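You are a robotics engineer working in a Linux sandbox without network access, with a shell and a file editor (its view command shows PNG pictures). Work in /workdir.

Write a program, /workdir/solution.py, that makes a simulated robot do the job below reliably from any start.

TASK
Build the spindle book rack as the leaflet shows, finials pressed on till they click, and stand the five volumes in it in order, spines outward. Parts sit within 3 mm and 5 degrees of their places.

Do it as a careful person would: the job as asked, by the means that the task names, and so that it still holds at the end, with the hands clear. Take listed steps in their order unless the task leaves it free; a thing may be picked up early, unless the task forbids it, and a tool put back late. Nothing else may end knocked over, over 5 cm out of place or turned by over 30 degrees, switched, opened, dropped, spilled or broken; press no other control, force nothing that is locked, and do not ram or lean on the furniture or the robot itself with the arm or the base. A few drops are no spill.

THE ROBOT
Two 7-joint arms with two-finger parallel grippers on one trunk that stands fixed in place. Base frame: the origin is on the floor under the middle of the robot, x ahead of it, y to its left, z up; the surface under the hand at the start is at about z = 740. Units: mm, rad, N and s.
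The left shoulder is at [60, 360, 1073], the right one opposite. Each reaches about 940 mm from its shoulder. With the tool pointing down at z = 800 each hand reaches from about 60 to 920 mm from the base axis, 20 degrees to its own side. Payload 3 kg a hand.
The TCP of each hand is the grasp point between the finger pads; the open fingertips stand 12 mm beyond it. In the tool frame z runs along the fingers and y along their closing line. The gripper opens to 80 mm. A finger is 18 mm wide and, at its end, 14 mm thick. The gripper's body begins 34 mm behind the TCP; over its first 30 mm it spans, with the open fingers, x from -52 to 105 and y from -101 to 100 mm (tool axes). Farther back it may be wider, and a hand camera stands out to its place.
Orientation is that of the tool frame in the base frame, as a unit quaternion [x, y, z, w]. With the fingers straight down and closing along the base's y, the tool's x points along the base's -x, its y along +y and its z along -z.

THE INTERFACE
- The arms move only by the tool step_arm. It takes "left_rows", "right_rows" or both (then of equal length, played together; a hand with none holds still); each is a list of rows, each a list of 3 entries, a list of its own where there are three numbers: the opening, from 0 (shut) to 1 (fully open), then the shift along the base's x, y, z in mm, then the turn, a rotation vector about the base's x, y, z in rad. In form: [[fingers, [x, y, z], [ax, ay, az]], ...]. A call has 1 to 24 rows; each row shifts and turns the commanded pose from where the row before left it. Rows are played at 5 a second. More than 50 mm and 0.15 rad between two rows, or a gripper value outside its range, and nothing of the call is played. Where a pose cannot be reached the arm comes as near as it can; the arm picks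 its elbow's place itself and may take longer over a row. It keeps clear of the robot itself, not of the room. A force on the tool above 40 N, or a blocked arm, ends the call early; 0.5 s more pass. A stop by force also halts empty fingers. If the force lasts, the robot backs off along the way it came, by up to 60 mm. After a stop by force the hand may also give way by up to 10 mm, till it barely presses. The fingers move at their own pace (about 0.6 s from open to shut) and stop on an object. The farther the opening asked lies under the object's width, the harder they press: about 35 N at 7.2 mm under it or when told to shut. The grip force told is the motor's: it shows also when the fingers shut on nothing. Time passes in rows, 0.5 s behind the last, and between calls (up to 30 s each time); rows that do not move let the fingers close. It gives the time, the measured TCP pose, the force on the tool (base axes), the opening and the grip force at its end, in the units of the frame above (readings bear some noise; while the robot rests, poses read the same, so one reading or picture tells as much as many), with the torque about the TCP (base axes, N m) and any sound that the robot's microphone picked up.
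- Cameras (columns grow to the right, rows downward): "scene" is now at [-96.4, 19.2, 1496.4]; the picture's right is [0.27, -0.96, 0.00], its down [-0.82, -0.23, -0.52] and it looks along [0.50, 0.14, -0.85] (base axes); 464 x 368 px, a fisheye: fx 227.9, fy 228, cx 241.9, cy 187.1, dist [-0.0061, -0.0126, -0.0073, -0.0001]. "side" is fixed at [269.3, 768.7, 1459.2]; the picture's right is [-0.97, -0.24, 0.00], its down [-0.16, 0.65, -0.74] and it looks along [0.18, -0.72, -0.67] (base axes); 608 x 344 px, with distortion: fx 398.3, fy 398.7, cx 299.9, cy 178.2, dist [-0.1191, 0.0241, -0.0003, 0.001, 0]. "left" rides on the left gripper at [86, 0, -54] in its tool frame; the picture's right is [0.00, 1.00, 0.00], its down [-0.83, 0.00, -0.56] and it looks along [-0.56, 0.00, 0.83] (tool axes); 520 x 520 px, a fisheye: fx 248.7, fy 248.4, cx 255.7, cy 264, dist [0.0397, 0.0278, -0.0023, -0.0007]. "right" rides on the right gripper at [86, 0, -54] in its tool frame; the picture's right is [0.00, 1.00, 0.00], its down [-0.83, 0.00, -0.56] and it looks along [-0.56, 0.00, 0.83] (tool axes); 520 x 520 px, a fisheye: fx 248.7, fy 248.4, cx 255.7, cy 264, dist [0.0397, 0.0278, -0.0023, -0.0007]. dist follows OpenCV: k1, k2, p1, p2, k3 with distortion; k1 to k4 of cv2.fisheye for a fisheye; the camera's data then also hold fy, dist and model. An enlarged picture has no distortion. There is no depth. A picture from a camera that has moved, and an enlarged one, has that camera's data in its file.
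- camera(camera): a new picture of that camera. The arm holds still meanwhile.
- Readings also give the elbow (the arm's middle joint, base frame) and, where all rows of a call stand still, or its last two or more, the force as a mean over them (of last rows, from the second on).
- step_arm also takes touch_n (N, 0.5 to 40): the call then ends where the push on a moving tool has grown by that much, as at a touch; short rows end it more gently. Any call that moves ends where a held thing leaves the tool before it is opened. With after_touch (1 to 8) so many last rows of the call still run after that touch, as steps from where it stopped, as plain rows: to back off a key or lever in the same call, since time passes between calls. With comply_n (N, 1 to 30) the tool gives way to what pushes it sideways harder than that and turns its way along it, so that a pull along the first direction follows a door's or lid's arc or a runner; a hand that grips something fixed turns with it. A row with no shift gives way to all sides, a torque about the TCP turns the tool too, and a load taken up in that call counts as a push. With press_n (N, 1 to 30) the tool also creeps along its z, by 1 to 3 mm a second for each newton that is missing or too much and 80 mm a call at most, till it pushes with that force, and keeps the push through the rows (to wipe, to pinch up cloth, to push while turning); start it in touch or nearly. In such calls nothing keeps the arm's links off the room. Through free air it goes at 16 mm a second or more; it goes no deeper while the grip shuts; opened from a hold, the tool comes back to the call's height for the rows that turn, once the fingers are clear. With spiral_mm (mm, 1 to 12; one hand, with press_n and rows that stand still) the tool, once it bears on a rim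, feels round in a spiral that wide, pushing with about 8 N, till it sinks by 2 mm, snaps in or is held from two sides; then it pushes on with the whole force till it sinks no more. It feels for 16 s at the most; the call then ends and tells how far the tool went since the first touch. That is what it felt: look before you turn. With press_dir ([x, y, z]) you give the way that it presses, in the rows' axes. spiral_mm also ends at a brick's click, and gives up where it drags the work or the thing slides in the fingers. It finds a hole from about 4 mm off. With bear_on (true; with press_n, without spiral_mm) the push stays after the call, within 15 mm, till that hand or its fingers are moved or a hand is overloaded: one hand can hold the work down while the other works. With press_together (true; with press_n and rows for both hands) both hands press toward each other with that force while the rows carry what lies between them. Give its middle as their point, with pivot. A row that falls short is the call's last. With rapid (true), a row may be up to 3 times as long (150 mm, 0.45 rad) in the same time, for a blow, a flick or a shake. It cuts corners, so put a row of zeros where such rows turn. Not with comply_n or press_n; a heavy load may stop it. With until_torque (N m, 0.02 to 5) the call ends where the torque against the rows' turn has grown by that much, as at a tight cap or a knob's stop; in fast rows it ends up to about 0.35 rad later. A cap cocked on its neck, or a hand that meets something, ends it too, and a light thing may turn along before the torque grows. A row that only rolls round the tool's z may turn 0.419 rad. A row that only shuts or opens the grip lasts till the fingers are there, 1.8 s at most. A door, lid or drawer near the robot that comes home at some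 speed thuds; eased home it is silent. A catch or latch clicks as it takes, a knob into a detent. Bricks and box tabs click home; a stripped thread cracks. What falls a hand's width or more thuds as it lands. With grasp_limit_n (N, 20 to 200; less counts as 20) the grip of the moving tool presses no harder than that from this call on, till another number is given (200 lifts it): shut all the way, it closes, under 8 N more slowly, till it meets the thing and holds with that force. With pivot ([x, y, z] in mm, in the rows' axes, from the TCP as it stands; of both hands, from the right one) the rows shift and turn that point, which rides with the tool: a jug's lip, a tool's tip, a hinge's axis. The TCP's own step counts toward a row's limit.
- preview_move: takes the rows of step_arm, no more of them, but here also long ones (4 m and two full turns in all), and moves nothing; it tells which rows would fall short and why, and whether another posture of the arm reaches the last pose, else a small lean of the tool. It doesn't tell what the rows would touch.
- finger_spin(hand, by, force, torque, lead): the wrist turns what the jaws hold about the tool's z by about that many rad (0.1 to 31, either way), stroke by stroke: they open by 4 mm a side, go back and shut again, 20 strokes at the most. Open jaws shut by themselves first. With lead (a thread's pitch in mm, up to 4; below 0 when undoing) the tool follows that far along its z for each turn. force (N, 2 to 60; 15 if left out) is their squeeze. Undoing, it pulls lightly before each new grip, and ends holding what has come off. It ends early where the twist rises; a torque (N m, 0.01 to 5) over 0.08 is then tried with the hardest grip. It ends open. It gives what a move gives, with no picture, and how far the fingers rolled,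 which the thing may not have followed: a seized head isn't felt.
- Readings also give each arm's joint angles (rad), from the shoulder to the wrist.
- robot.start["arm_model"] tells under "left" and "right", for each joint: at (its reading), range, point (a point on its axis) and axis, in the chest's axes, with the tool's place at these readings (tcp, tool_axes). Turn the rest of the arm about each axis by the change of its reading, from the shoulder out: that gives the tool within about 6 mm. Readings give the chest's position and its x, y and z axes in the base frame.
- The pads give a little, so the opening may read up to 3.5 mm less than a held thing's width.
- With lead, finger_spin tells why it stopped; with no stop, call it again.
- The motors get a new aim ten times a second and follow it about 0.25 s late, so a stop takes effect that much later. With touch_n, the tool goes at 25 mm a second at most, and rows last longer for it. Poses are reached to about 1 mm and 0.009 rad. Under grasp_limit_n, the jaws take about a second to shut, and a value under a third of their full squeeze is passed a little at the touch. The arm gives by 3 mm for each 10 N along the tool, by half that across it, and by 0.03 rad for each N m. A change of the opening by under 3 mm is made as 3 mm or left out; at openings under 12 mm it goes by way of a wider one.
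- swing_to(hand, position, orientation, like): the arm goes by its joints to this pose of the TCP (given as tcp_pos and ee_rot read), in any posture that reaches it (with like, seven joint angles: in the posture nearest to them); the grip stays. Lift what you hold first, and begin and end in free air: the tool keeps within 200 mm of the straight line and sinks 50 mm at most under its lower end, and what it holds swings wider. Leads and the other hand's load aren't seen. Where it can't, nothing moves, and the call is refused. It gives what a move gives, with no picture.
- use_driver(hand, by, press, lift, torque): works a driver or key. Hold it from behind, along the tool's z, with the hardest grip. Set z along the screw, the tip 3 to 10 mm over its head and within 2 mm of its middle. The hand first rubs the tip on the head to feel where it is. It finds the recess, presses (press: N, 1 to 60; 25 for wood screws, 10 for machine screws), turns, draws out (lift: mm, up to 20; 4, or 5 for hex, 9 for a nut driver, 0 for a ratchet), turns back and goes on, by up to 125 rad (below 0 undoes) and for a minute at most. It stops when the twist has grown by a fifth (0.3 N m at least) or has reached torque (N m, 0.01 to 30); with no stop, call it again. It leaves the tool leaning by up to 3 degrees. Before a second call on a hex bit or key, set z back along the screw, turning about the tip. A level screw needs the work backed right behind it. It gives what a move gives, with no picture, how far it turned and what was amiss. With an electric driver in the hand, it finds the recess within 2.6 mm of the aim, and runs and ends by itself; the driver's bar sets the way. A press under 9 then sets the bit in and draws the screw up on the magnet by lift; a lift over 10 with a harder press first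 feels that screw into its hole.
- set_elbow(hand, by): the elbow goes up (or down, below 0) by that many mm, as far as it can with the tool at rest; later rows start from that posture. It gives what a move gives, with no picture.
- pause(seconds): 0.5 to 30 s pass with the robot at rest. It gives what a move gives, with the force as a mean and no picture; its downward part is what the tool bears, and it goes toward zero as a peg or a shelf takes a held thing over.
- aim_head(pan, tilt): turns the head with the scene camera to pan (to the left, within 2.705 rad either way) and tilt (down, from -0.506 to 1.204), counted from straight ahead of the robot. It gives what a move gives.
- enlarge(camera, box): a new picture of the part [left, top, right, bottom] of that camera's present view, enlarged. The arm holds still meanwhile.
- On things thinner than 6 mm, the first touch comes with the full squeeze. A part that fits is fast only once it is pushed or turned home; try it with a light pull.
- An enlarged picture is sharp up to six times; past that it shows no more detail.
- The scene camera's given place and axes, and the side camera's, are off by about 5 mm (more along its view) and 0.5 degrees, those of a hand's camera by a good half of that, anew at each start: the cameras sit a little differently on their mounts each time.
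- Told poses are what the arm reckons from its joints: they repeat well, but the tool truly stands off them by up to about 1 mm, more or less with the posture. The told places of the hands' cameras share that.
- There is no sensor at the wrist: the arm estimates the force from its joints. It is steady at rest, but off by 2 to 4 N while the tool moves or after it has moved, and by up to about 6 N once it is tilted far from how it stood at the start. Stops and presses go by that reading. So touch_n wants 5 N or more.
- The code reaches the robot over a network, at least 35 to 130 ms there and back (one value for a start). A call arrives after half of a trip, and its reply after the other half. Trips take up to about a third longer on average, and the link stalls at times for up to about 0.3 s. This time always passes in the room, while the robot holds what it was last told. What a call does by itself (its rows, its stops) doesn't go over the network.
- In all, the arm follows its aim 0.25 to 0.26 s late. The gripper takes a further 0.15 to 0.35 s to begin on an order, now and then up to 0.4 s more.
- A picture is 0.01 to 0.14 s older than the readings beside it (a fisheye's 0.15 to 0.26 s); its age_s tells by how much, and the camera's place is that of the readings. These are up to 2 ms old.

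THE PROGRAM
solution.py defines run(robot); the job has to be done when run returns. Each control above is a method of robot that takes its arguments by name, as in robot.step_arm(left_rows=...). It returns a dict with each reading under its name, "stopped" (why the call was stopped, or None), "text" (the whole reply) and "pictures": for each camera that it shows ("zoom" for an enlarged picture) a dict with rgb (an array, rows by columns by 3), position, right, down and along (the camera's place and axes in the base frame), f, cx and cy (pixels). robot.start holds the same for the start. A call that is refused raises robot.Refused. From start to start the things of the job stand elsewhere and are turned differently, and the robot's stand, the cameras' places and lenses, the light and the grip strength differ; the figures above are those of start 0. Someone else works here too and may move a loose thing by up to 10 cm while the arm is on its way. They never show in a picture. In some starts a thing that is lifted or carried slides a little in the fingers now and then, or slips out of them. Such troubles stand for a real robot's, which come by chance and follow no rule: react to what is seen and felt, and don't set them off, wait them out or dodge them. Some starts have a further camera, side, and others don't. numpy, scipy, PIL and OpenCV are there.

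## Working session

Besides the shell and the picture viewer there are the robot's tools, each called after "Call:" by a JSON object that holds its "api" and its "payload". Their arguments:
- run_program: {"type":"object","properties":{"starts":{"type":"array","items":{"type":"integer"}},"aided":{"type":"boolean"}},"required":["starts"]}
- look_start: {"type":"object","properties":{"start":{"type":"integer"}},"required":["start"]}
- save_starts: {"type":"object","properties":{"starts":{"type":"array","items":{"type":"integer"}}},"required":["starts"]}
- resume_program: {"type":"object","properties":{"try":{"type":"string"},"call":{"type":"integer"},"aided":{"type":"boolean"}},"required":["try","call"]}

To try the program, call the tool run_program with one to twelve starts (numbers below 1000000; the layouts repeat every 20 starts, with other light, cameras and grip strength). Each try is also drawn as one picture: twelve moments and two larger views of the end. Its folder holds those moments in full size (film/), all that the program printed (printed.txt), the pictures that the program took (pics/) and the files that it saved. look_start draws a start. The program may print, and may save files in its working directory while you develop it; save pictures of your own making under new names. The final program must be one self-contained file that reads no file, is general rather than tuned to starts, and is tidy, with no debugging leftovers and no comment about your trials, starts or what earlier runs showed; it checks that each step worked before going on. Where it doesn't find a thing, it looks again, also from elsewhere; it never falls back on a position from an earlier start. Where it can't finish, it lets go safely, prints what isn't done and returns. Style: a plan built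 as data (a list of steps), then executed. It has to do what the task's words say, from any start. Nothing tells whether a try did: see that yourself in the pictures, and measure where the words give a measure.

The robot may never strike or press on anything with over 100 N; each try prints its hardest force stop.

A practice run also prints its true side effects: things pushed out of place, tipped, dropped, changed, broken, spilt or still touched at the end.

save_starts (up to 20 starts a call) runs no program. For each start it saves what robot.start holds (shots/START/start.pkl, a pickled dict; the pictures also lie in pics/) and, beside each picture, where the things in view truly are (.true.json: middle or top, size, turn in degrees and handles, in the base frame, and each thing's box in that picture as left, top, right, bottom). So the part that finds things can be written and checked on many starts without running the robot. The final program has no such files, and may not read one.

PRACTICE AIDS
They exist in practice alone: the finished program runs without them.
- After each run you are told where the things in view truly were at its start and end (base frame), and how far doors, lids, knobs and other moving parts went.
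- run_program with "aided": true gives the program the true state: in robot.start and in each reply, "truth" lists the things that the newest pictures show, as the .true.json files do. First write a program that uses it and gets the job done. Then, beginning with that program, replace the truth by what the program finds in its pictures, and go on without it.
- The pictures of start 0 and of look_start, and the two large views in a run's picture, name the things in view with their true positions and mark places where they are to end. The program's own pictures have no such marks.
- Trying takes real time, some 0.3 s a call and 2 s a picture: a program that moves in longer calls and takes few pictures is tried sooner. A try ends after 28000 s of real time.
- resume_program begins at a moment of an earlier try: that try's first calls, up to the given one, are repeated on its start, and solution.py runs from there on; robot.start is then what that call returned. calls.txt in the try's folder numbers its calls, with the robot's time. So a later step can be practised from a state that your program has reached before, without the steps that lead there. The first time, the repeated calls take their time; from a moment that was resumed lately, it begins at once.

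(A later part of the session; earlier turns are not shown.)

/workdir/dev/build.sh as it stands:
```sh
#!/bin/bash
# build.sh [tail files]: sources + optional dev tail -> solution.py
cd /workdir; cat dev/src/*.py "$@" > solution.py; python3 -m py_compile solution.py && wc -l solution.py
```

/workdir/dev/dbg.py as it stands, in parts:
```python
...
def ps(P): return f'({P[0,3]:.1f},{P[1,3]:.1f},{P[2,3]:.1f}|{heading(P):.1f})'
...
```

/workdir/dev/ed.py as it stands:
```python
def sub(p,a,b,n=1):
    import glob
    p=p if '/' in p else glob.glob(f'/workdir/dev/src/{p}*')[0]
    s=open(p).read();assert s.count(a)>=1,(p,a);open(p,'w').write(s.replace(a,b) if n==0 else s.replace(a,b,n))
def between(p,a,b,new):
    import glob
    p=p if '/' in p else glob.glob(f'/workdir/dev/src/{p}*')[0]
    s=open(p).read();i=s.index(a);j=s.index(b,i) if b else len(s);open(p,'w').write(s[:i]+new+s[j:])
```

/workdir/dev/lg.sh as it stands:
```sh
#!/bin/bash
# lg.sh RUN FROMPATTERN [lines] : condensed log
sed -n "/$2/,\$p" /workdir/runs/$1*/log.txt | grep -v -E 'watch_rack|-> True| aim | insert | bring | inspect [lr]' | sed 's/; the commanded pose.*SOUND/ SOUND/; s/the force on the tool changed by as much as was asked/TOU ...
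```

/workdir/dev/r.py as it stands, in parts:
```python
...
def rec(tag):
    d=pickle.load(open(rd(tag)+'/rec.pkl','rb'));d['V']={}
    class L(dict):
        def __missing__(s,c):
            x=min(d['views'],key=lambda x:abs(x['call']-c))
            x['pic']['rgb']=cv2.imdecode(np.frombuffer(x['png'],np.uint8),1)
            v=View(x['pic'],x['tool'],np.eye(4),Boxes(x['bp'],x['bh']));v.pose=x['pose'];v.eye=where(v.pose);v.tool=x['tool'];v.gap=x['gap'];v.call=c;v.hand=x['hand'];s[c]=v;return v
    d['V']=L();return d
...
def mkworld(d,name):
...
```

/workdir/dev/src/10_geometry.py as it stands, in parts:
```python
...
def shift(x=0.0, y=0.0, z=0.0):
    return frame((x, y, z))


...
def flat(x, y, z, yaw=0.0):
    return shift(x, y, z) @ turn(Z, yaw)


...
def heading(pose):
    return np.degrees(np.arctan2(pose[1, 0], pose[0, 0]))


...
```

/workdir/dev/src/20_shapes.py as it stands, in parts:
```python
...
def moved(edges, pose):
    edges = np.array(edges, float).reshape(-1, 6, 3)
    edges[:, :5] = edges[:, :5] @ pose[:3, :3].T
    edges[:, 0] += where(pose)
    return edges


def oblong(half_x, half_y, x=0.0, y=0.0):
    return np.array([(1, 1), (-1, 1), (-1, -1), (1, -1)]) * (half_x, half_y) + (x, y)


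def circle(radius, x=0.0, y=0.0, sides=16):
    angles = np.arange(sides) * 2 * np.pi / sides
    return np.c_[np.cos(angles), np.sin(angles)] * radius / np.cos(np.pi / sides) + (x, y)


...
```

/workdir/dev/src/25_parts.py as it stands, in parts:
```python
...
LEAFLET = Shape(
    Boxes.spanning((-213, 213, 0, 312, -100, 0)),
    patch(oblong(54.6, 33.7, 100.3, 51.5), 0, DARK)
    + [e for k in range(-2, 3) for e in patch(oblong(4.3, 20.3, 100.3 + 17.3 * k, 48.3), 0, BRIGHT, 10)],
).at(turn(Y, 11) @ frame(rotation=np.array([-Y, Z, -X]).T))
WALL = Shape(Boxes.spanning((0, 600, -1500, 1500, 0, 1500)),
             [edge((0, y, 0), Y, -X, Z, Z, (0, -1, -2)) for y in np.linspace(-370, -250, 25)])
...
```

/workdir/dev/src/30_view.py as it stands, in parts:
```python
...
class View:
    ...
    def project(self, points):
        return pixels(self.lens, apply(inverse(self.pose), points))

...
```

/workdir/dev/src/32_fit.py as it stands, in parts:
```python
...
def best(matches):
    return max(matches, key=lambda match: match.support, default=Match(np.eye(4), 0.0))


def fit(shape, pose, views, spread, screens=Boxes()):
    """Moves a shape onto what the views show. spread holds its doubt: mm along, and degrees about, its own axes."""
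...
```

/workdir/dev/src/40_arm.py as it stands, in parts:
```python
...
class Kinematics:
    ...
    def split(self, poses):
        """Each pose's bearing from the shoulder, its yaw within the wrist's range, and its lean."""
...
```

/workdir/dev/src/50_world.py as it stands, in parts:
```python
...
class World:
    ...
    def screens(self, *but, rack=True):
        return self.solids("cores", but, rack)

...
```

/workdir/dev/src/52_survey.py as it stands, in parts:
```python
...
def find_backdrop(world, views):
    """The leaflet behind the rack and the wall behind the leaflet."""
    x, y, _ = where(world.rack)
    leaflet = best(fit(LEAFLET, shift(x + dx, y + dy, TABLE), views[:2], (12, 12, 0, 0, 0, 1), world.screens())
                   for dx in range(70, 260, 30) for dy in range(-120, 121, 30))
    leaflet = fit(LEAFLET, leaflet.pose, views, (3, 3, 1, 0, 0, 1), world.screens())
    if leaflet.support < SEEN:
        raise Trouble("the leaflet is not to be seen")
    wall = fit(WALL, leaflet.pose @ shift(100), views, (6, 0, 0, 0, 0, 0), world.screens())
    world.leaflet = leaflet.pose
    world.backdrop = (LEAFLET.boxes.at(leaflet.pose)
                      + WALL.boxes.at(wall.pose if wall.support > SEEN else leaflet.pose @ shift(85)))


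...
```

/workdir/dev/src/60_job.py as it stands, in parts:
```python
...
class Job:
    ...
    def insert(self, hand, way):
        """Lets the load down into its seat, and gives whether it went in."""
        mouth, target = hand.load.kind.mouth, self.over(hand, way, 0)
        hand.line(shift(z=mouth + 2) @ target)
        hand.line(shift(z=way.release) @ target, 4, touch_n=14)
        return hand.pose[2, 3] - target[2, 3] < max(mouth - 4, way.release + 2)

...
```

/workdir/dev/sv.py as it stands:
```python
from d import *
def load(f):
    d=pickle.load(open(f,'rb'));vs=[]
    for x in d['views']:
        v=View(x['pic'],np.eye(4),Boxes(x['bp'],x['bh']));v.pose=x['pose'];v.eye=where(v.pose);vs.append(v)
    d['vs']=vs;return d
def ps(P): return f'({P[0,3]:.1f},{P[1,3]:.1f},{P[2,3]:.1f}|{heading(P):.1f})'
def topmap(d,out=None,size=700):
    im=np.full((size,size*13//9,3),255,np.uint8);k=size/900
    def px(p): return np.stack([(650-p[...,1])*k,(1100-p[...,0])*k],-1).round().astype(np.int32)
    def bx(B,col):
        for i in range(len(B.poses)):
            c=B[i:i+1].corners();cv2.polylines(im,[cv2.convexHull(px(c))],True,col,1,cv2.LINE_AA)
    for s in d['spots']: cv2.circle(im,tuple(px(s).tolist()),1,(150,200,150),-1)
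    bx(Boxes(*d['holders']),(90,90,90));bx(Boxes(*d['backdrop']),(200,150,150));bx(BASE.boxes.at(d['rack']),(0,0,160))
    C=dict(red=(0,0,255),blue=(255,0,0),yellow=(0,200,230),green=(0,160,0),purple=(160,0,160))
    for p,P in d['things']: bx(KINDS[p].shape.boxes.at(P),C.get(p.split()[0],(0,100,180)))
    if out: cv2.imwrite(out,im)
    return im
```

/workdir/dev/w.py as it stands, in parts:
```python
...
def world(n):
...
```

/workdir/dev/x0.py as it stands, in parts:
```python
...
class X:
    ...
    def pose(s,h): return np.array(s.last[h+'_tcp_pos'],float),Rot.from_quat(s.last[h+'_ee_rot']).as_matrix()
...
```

View /workdir/tmp/o.png

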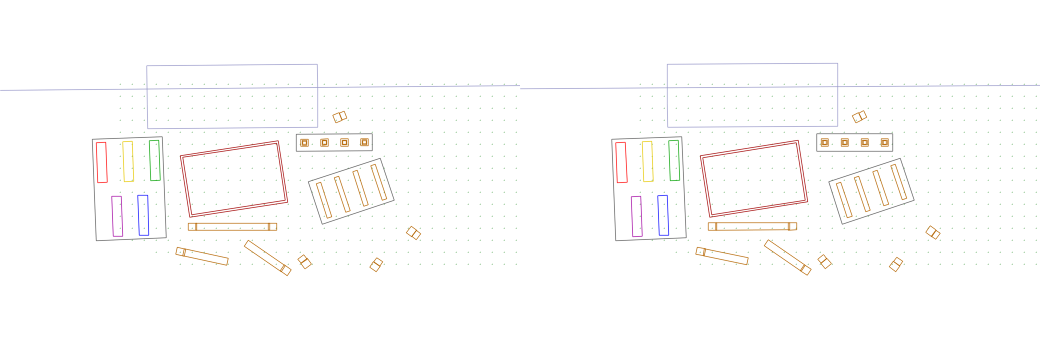

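```bash
cd /workdir && cat > tmp/c.py <<'E'
import sys;sys.path.insert(0,'/workdir/dev')
from r import *
for run in sorted(glob.glob('/workdir/runs/0[34]*'),key=lambda r:int(r.split('start')[1])%20):
    if run.split('/')[-1]<'037' or not os.path.exists(run+'/rec.pkl'):continue
    s=pickle.load(open(run+'/rec.pkl','rb'))['states'][0][1];n=int(run.split('start')[1])
    L=s['leaflet'];print(n,ps(L),f"{s['backdrop'][0][1,0,3]-300-L[0,3]:.1f}",end='; ')
E
python3 tmp/c.py; dev/lg.sh 041_start129 'install volume 5' 40 170 | grep -v -E 'lift_el|swing'
```

```text
100 (631.6,118.7,737.6|0.5) 98.0; 101 (633.6,18.3,736.4|0.4) 99.0; 102 (831.7,118.4,737.3|0.5) 97.8; 103 (683.0,68.9,737.5|0.2) 99.1; 124 (631.7,18.7,737.5|0.6) 98.0; 105 (833.5,69.0,736.2|0.4) 98.9; 106 (680.6,61.4,737.1|0.1) 101.8; 107 (632.3,68.5,737.5|0.5) 98.2; 108 (830.4,32.5,737.9|0.1) 101.5; 129 (683.8,121.4,737.7|0.8) 95.1; 110 (836.7,78.4,737.1|0.1) 95.7; 111 (881.4,17.6,738.0|0.3) 98.6; 112 (783.5,68.8,736.7|0.4) 99.4; 132 (780.9,68.9,739.1|0.5) 99.4; 113 (681.5,118.6,736.9|0.4) 98.0; 114 (682.6,67.7,736.9|0.4) 98.4; 115 (833.1,168.7,736.8|0.2) 99.2; 135 (832.8,169.2,736.5|0.3) 98.2; 116 (833.5,-31.7,736.9|0.3) 99.0; 136 (833.2,-31.0,737.1|0.5) 98.7; 117 (781.9,68.2,737.2|0.3) 98.5; 118 (783.3,10.7,737.3|0.6) 97.1; 119 (634.3,17.6,737.3|0.3) 99.8; #789 install volume 5
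 #789 grasp purple volume(476.9,397.9,746.0|-90.2) Way[left c4.8 [477.0, 398.0, 886.0] yaw-0 lean[0.0, 0.0] rel0.0]
  resting @795 s0.91 d[-0.4, 0.2, 0.0] r[0.0, 0.0, 0.0]
  -> None gap23.8 
   load @804 s0.82 d[-0.3, 0.3, -0.2] r[-0.1, 0.2, -0.1]
   re_rack @804 s0.61 d[0.1, 0.2, -0.4] r[0.0, 0.0, 0.1] T[-1.1, -0.1, 0.3] y0 t0
  -> Way[left c3.0 [551.0, 203.0, 915.0] yaw-179 lean[-0.0, -0.0] rel1]  
  load @809 s0.86 d[0.6, 1.3, -0.0] r[0.3, -0.3, 0.1]
  re_rack @809 s0.44 d[-2.4, -0.2, -0.5] r[0.0, 0.0, -0.0] T[-1.3, 2.3, 0.9] y0 t0
  load @812 s0.86 d[0.3, 0.0, 0.0] r[0.0, -0.2, -0.0]
  re_rack @812 s0.44 d[-0.1, -0.1, -0.2] r[0.0, 0.0, -0.3] T[-1.1, 2.3, 1.1] y0 t0
  load @815 s0.86 d[0.4, -0.0, -0.0] r[-0.0, -0.2, -0.0]
  re_rack @815 s0.44 d[-0.3, 0.3, -0.2] r[0.0, 0.0, 0.1] T[-0.9, 2.6, 1.3] y0 t0
 #815 shelve left Way[left c3.0 [551.0, 203.0, 915.0] yaw-179 lean[-0.0, -0.0] rel1]
   #817 step_arm {'touch_n': 10} STOP stopped in row 3 (left hand): TOUCH SOUND None 
  -> False F[-0.8, 1.3, -0.9] gap23.8 
   load @823 s0.82 d[-0.7, -0.6, -0.0] r[-0.1, 0.3, -0.1]
   re_rack @823 s0.61 d[1.9, 0.0, -0.2] r[0.0, 0.0, 0.3] T[-0.9, 0.8, 1.5] y0 t0
  -> Way[left c3.0 [551.0, 200.0, 914.0] yaw-179 lean[-0.0, 0.0] rel1]  
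  load @828 s0.86 d[0.3, 1.1, 0.0] r[0.3, -0.2, 0.1]
  re_rack @828 s0.45 d[-0.5, -0.0, 0.4] r[0.0, 0.0, 1.1] T[-2.4, 1.3, 1.1] y-1 t0
  load @831 s0.86 d[0.5, 0.0, -0.0] r[0.0, -0.2, -0.0]
  re_rack @831 s0.45 d[0.0, 0.1, 0.2] r[0.0, 0.0, 0.0] T[-2.4, 1.3, 0.9] y-1 t0
 #831 shelve left Way[left c3.0 [551.0, 200.0, 914.0] yaw-179 lean[-0.0, 0.0] rel1]
   #833 step_arm {'touch_n': 10} STOP stopped in row 3 (left hand): TOUCH SOUND None 
  -> False F[-1.9, 0.9, -2.0] gap23.8 
   load @838 s0.81 d[-0.8, -1.1, -0.0] r[-0.3, 0.4, -0.1]
   re_rack @838 s0.60 d[0.6, 1.4, -0.1] r[0.0, 0.0, -1.0] T[-1.0, 0.8, 1.0] y-0 t0
  -> Way[left c3.0 [551.0, 201.0, 915.0] yaw-178 lean[0.0, 0.0] rel1]  
  load @843 s0.86 d[0.3, 1.1, 0.1] r[0.3, -0.2, 0.1]
  re_rack @843 s0.46 d[-0.5, -0.1, 0.1] r[0.0, 0.0, 1.0] T[-2.5, 1.3, 0.8] y-1 t0
  load @846 s0.90 d[-0.3, -3.0, 1.1] r[-0.7, 0.1, -0.2]
  re_rack @846 s0.45 d[0.3, 0.3, -0.0] r[0.0, 0.0, 0.1] T[-2.2, 1.1, 0.9] y-1 t0
  load @849 s0.88 d[-0.2, 0.1, -0.0] r[0.1, 0.1, -0.0]
  re_rack @849 s0.44 d[-0.3, -0.1, 0.0] r[0.0, 0.0, -0.1] T[-2.1, 1.3, 0.9] y-1 t0
 #849 shelve left Way[left c3.0 [551.0, 201.0, 915.0] yaw-178 lean[0.0, 0.0] rel1]
   #851 step_arm {'touch_n': 10} STOP stopped in row 3 (left hand): TOUCH SOUND None 
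  -> False F[-1.9, 1.3, -0.7] gap23.8 
 #852 set_down Way[left c0.0 [477.0, 398.0, 886.0] yaw0 lean[-0.0, -0.0] rel0.0]
```

```bash
cd /workdir && python3 dev/r.py 041_start129 804 809 828 && cp tmp/o.png tmp/o1.png && cat > tmp/c.py <<'E'
import sys;sys.path.insert(0,'/workdir/dev')
from r import *
ims=[]
for run in ('039_start108','041_start132','039_start110'):
    d=rec(run);W,h=mkworld(d,0);x=[x for x in d['views'] if x['hand']=='right'][3];v=d['V'][x['call']]
    e=moved(LEAFLET.edges,W.leaflet);im=cv2.resize(v.lens['rgb'][:,:,::-1],None,fx=3,fy=3,interpolation=cv2.INTER_CUBIC);p=v.project(e[:,0])*3+1
    for q in p:cv2.circle(im,tuple(q.round().astype(int).tolist()),1,(0,255,0),-1)
    c=p.mean(0).astype(int);ims.append(np.ascontiguousarray(cv2.getRectSubPix(im,(520,340),(float(c[0]),float(c[1])))))
a=cv2.imread('tmp/o1.png');cv2.imwrite('tmp/o.png',np.vstack([a,np.hstack(ims)]))
E
python3 tmp/c.py
```

```text
(no output)
```

View /workdir/tmp/o.png

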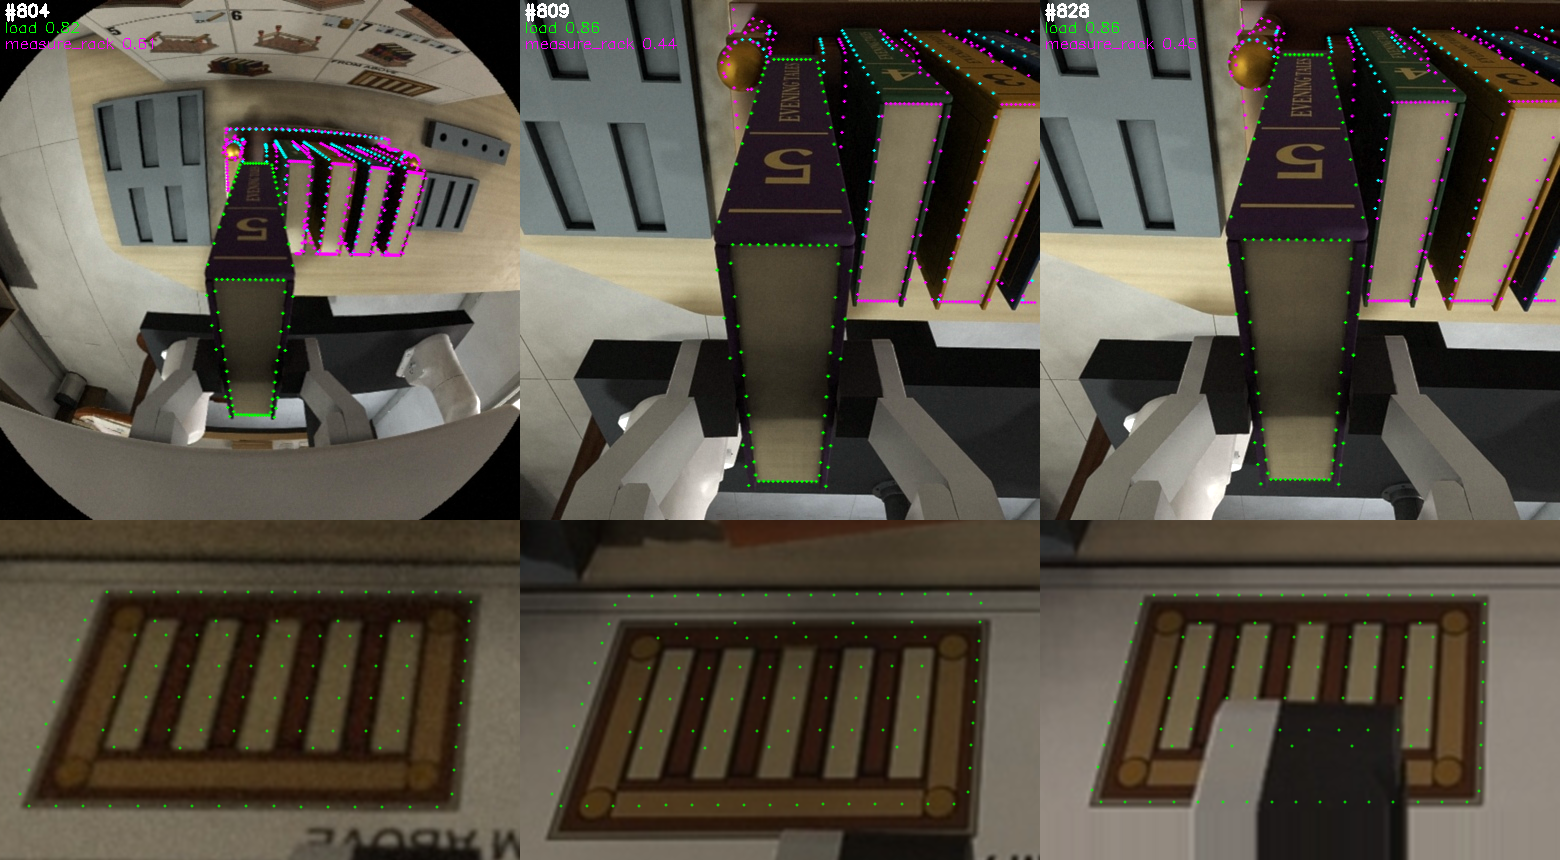

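```bash
cd /workdir/dev && python3 - <<'E'
from ed import *
sub('25','oblong(54.6, 33.7, 100.3, 51.5)','oblong(54.6, 33.7, 100.3, 48.4)')
sub('25','100.3 + 17.3 * k, 48.3)','100.3 + 17.3 * k, 45.2)')
sub('52','''    leaflet = fit(LEAFLET, leaflet.pose, views, (3, 3, 1, 0, 0, 1), world.screens())
''','''    leaflet = best(fit(LEAFLET, leaflet.pose @ shift(dx, dy), views, (3, 3, 0.5, 0, 0, 1), world.screens())
                   for dx in (-6, 0, 6) for dy in range(-18, 19, 6))
''')
E
cd .. && dev/build.sh && cat > tmp/c.py <<'E'
import sys;sys.path.insert(0,'/workdir/dev')
from r import *
import r as R_
for run in sorted(glob.glob('/workdir/runs/0[34]*'),key=lambda r:int(r.split('start')[1])%20)[int(sys.argv[1])::2]:
    if run.split('/')[-1]<'037' or not os.path.exists(run+'/rec.pkl'):continue
    d=rec(run.split('/')[-1]);W,h=mkworld(d,0);n=int(run.split('start')[1]);c0=d['states'][0][1]['call']
    xs=[x for x in d['views'] if x['call']<=c0 and x['pic'].get('model')=='fisheye']
    right=[d['V'][x['call']] for x in xs if x['hand']=='right'][-6:];left=[d['V'][x['call']] for x in xs if x['hand']=='left'][-4:]
    find_backdrop(W,right[:3]+left[:2]);L=W.leaflet;print(n,ps(L),f"{W.backdrop.poses[1,0,3]-300-L[0,3]:.1f}",end='; ',flush=True)
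E
export OMP_NUM_THREADS=1; (python3 tmp/c.py 0 > tmp/a.txt & python3 tmp/c.py 1 > tmp/b.txt; wait); cat tmp/a.txt tmp/b.txt
```

```text
1978 solution.py
100 (632.8,118.6,740.2|0.4) 85.0; 102 (832.7,118.4,740.0|0.4) 85.0; 105 (834.5,69.0,739.1|0.2) 85.0; 107 (633.4,68.5,740.1|0.4) 85.0; 110 (837.9,78.5,739.8|-0.1) 85.0; 112 (784.7,68.8,739.5|0.2) 85.0; 113 (682.5,118.6,739.7|0.3) 96.0; 115 (834.0,168.8,739.6|0.1) 85.0; 116 (834.5,-31.7,739.6|0.2) 85.0; 117 (782.6,68.2,739.9|0.3) 85.0; 119 (635.1,17.6,740.0|0.2) 85.0; 101 (634.7,18.4,739.3|0.2) 85.0; 103 (683.7,68.9,740.2|0.2) 85.0; 124 (632.9,18.7,740.2|0.4) 85.0; 106 (681.3,61.4,739.8|0.1) 85.0; 108 (831.3,32.4,740.5|0.2) 85.0; 129 (685.3,121.4,740.2|0.6) 85.0; 111 (882.8,17.6,740.5|0.1) 97.5; 132 (781.9,68.8,741.3|0.5) 85.0; 114 (683.7,67.7,739.6|0.2) 85.0; 135 (833.8,169.2,739.4|0.1) 85.0; 136 (834.5,-31.0,739.8|0.3) 85.0; 118 (784.4,10.7,739.9|0.4) 85.0; 
```

```bash
cd /workdir && cat > tmp/c.py <<'E'
import sys;sys.path.insert(0,'/workdir/dev')
from r import *
for run in ('040_start112','041_start132','041_start136','041_start129','039_start110'):
    d=rec(run);W,h=mkworld(d,0);c0=d['states'][0][1]['call']
    xs=[x for x in d['views'] if x['call']<=c0 and x['pic'].get('model')=='fisheye']
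    right=[d['V'][x['call']] for x in xs if x['hand']=='right'][-6:];left=[d['V'][x['call']] for x in xs if x['hand']=='left'][-4:]
    L=W.leaflet;o=[]
    for z in (737,740):
      for x in (88,94,100):
        P=flat(L[0,3]+1,L[1,3],z,heading(L))@shift(x);m=fit(WALL,P,right[:3]+left[:2],(6,0,0,0,0,0),W.screens());o.append(f'{m.pose[0,3]-L[0,3]-1:.1f}/{m.support:.2f}')
    print(run,*o)
E
python3 tmp/c.py
```

```text
040_start112 99.5/0.52 99.6/0.52 99.6/0.52 96.4/0.54 96.5/0.53 96.5/0.53
041_start132 101.3/0.44 101.5/0.44 102.0/0.45 98.3/0.46 98.4/0.46 98.5/0.46
041_start136 99.4/0.49 99.4/0.49 99.4/0.49 96.1/0.50 96.2/0.50 96.1/0.50
041_start129 95.4/0.42 95.5/0.43 95.6/0.43 91.8/0.44 91.9/0.44 92.0/0.44
039_start110 97.2/0.53 97.2/0.53 97.2/0.53 93.7/0.53 93.7/0.53 93.8/0.53
```

```bash
cd /workdir; ls; ls dev dev/src; wc -l dev/src/*; df -h . | tail -1
```

```text
__pycache__
dev
pics
runs
shots
solution.py
start0
tmp
dev:
build.sh
d.py
dbg.py
dry.py
dry2.sh
ed.py
k.py
lg.sh
m.py
r.py
res.py
resume.py
sm.sh
src
sv.py
t_collect.py
t_go.py
t_main.py
t_survey.py
t_x.py
tb.py
u.py
w.py
x0.py
x1.py

dev/src:
10_geometry.py
20_shapes.py
25_parts.py
30_view.py
32_fit.py
34_scan.py
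40_arm.py
45_hand.py
50_world.py
52_survey.py
55_plan.py
60_job.py
70_run.py
  163 dev/src/10_geometry.py
  139 dev/src/20_shapes.py
  185 dev/src/25_parts.py
   56 dev/src/30_view.py
  118 dev/src/32_fit.py
   57 dev/src/34_scan.py
  106 dev/src/40_arm.py
  139 dev/src/45_hand.py
   77 dev/src/50_world.py
  158 dev/src/52_survey.py
  273 dev/src/55_plan.py
  484 dev/src/60_job.py
   23 dev/src/70_run.py
 1978 total
/dev/vda        252G  4.1G   78G   5% /
```

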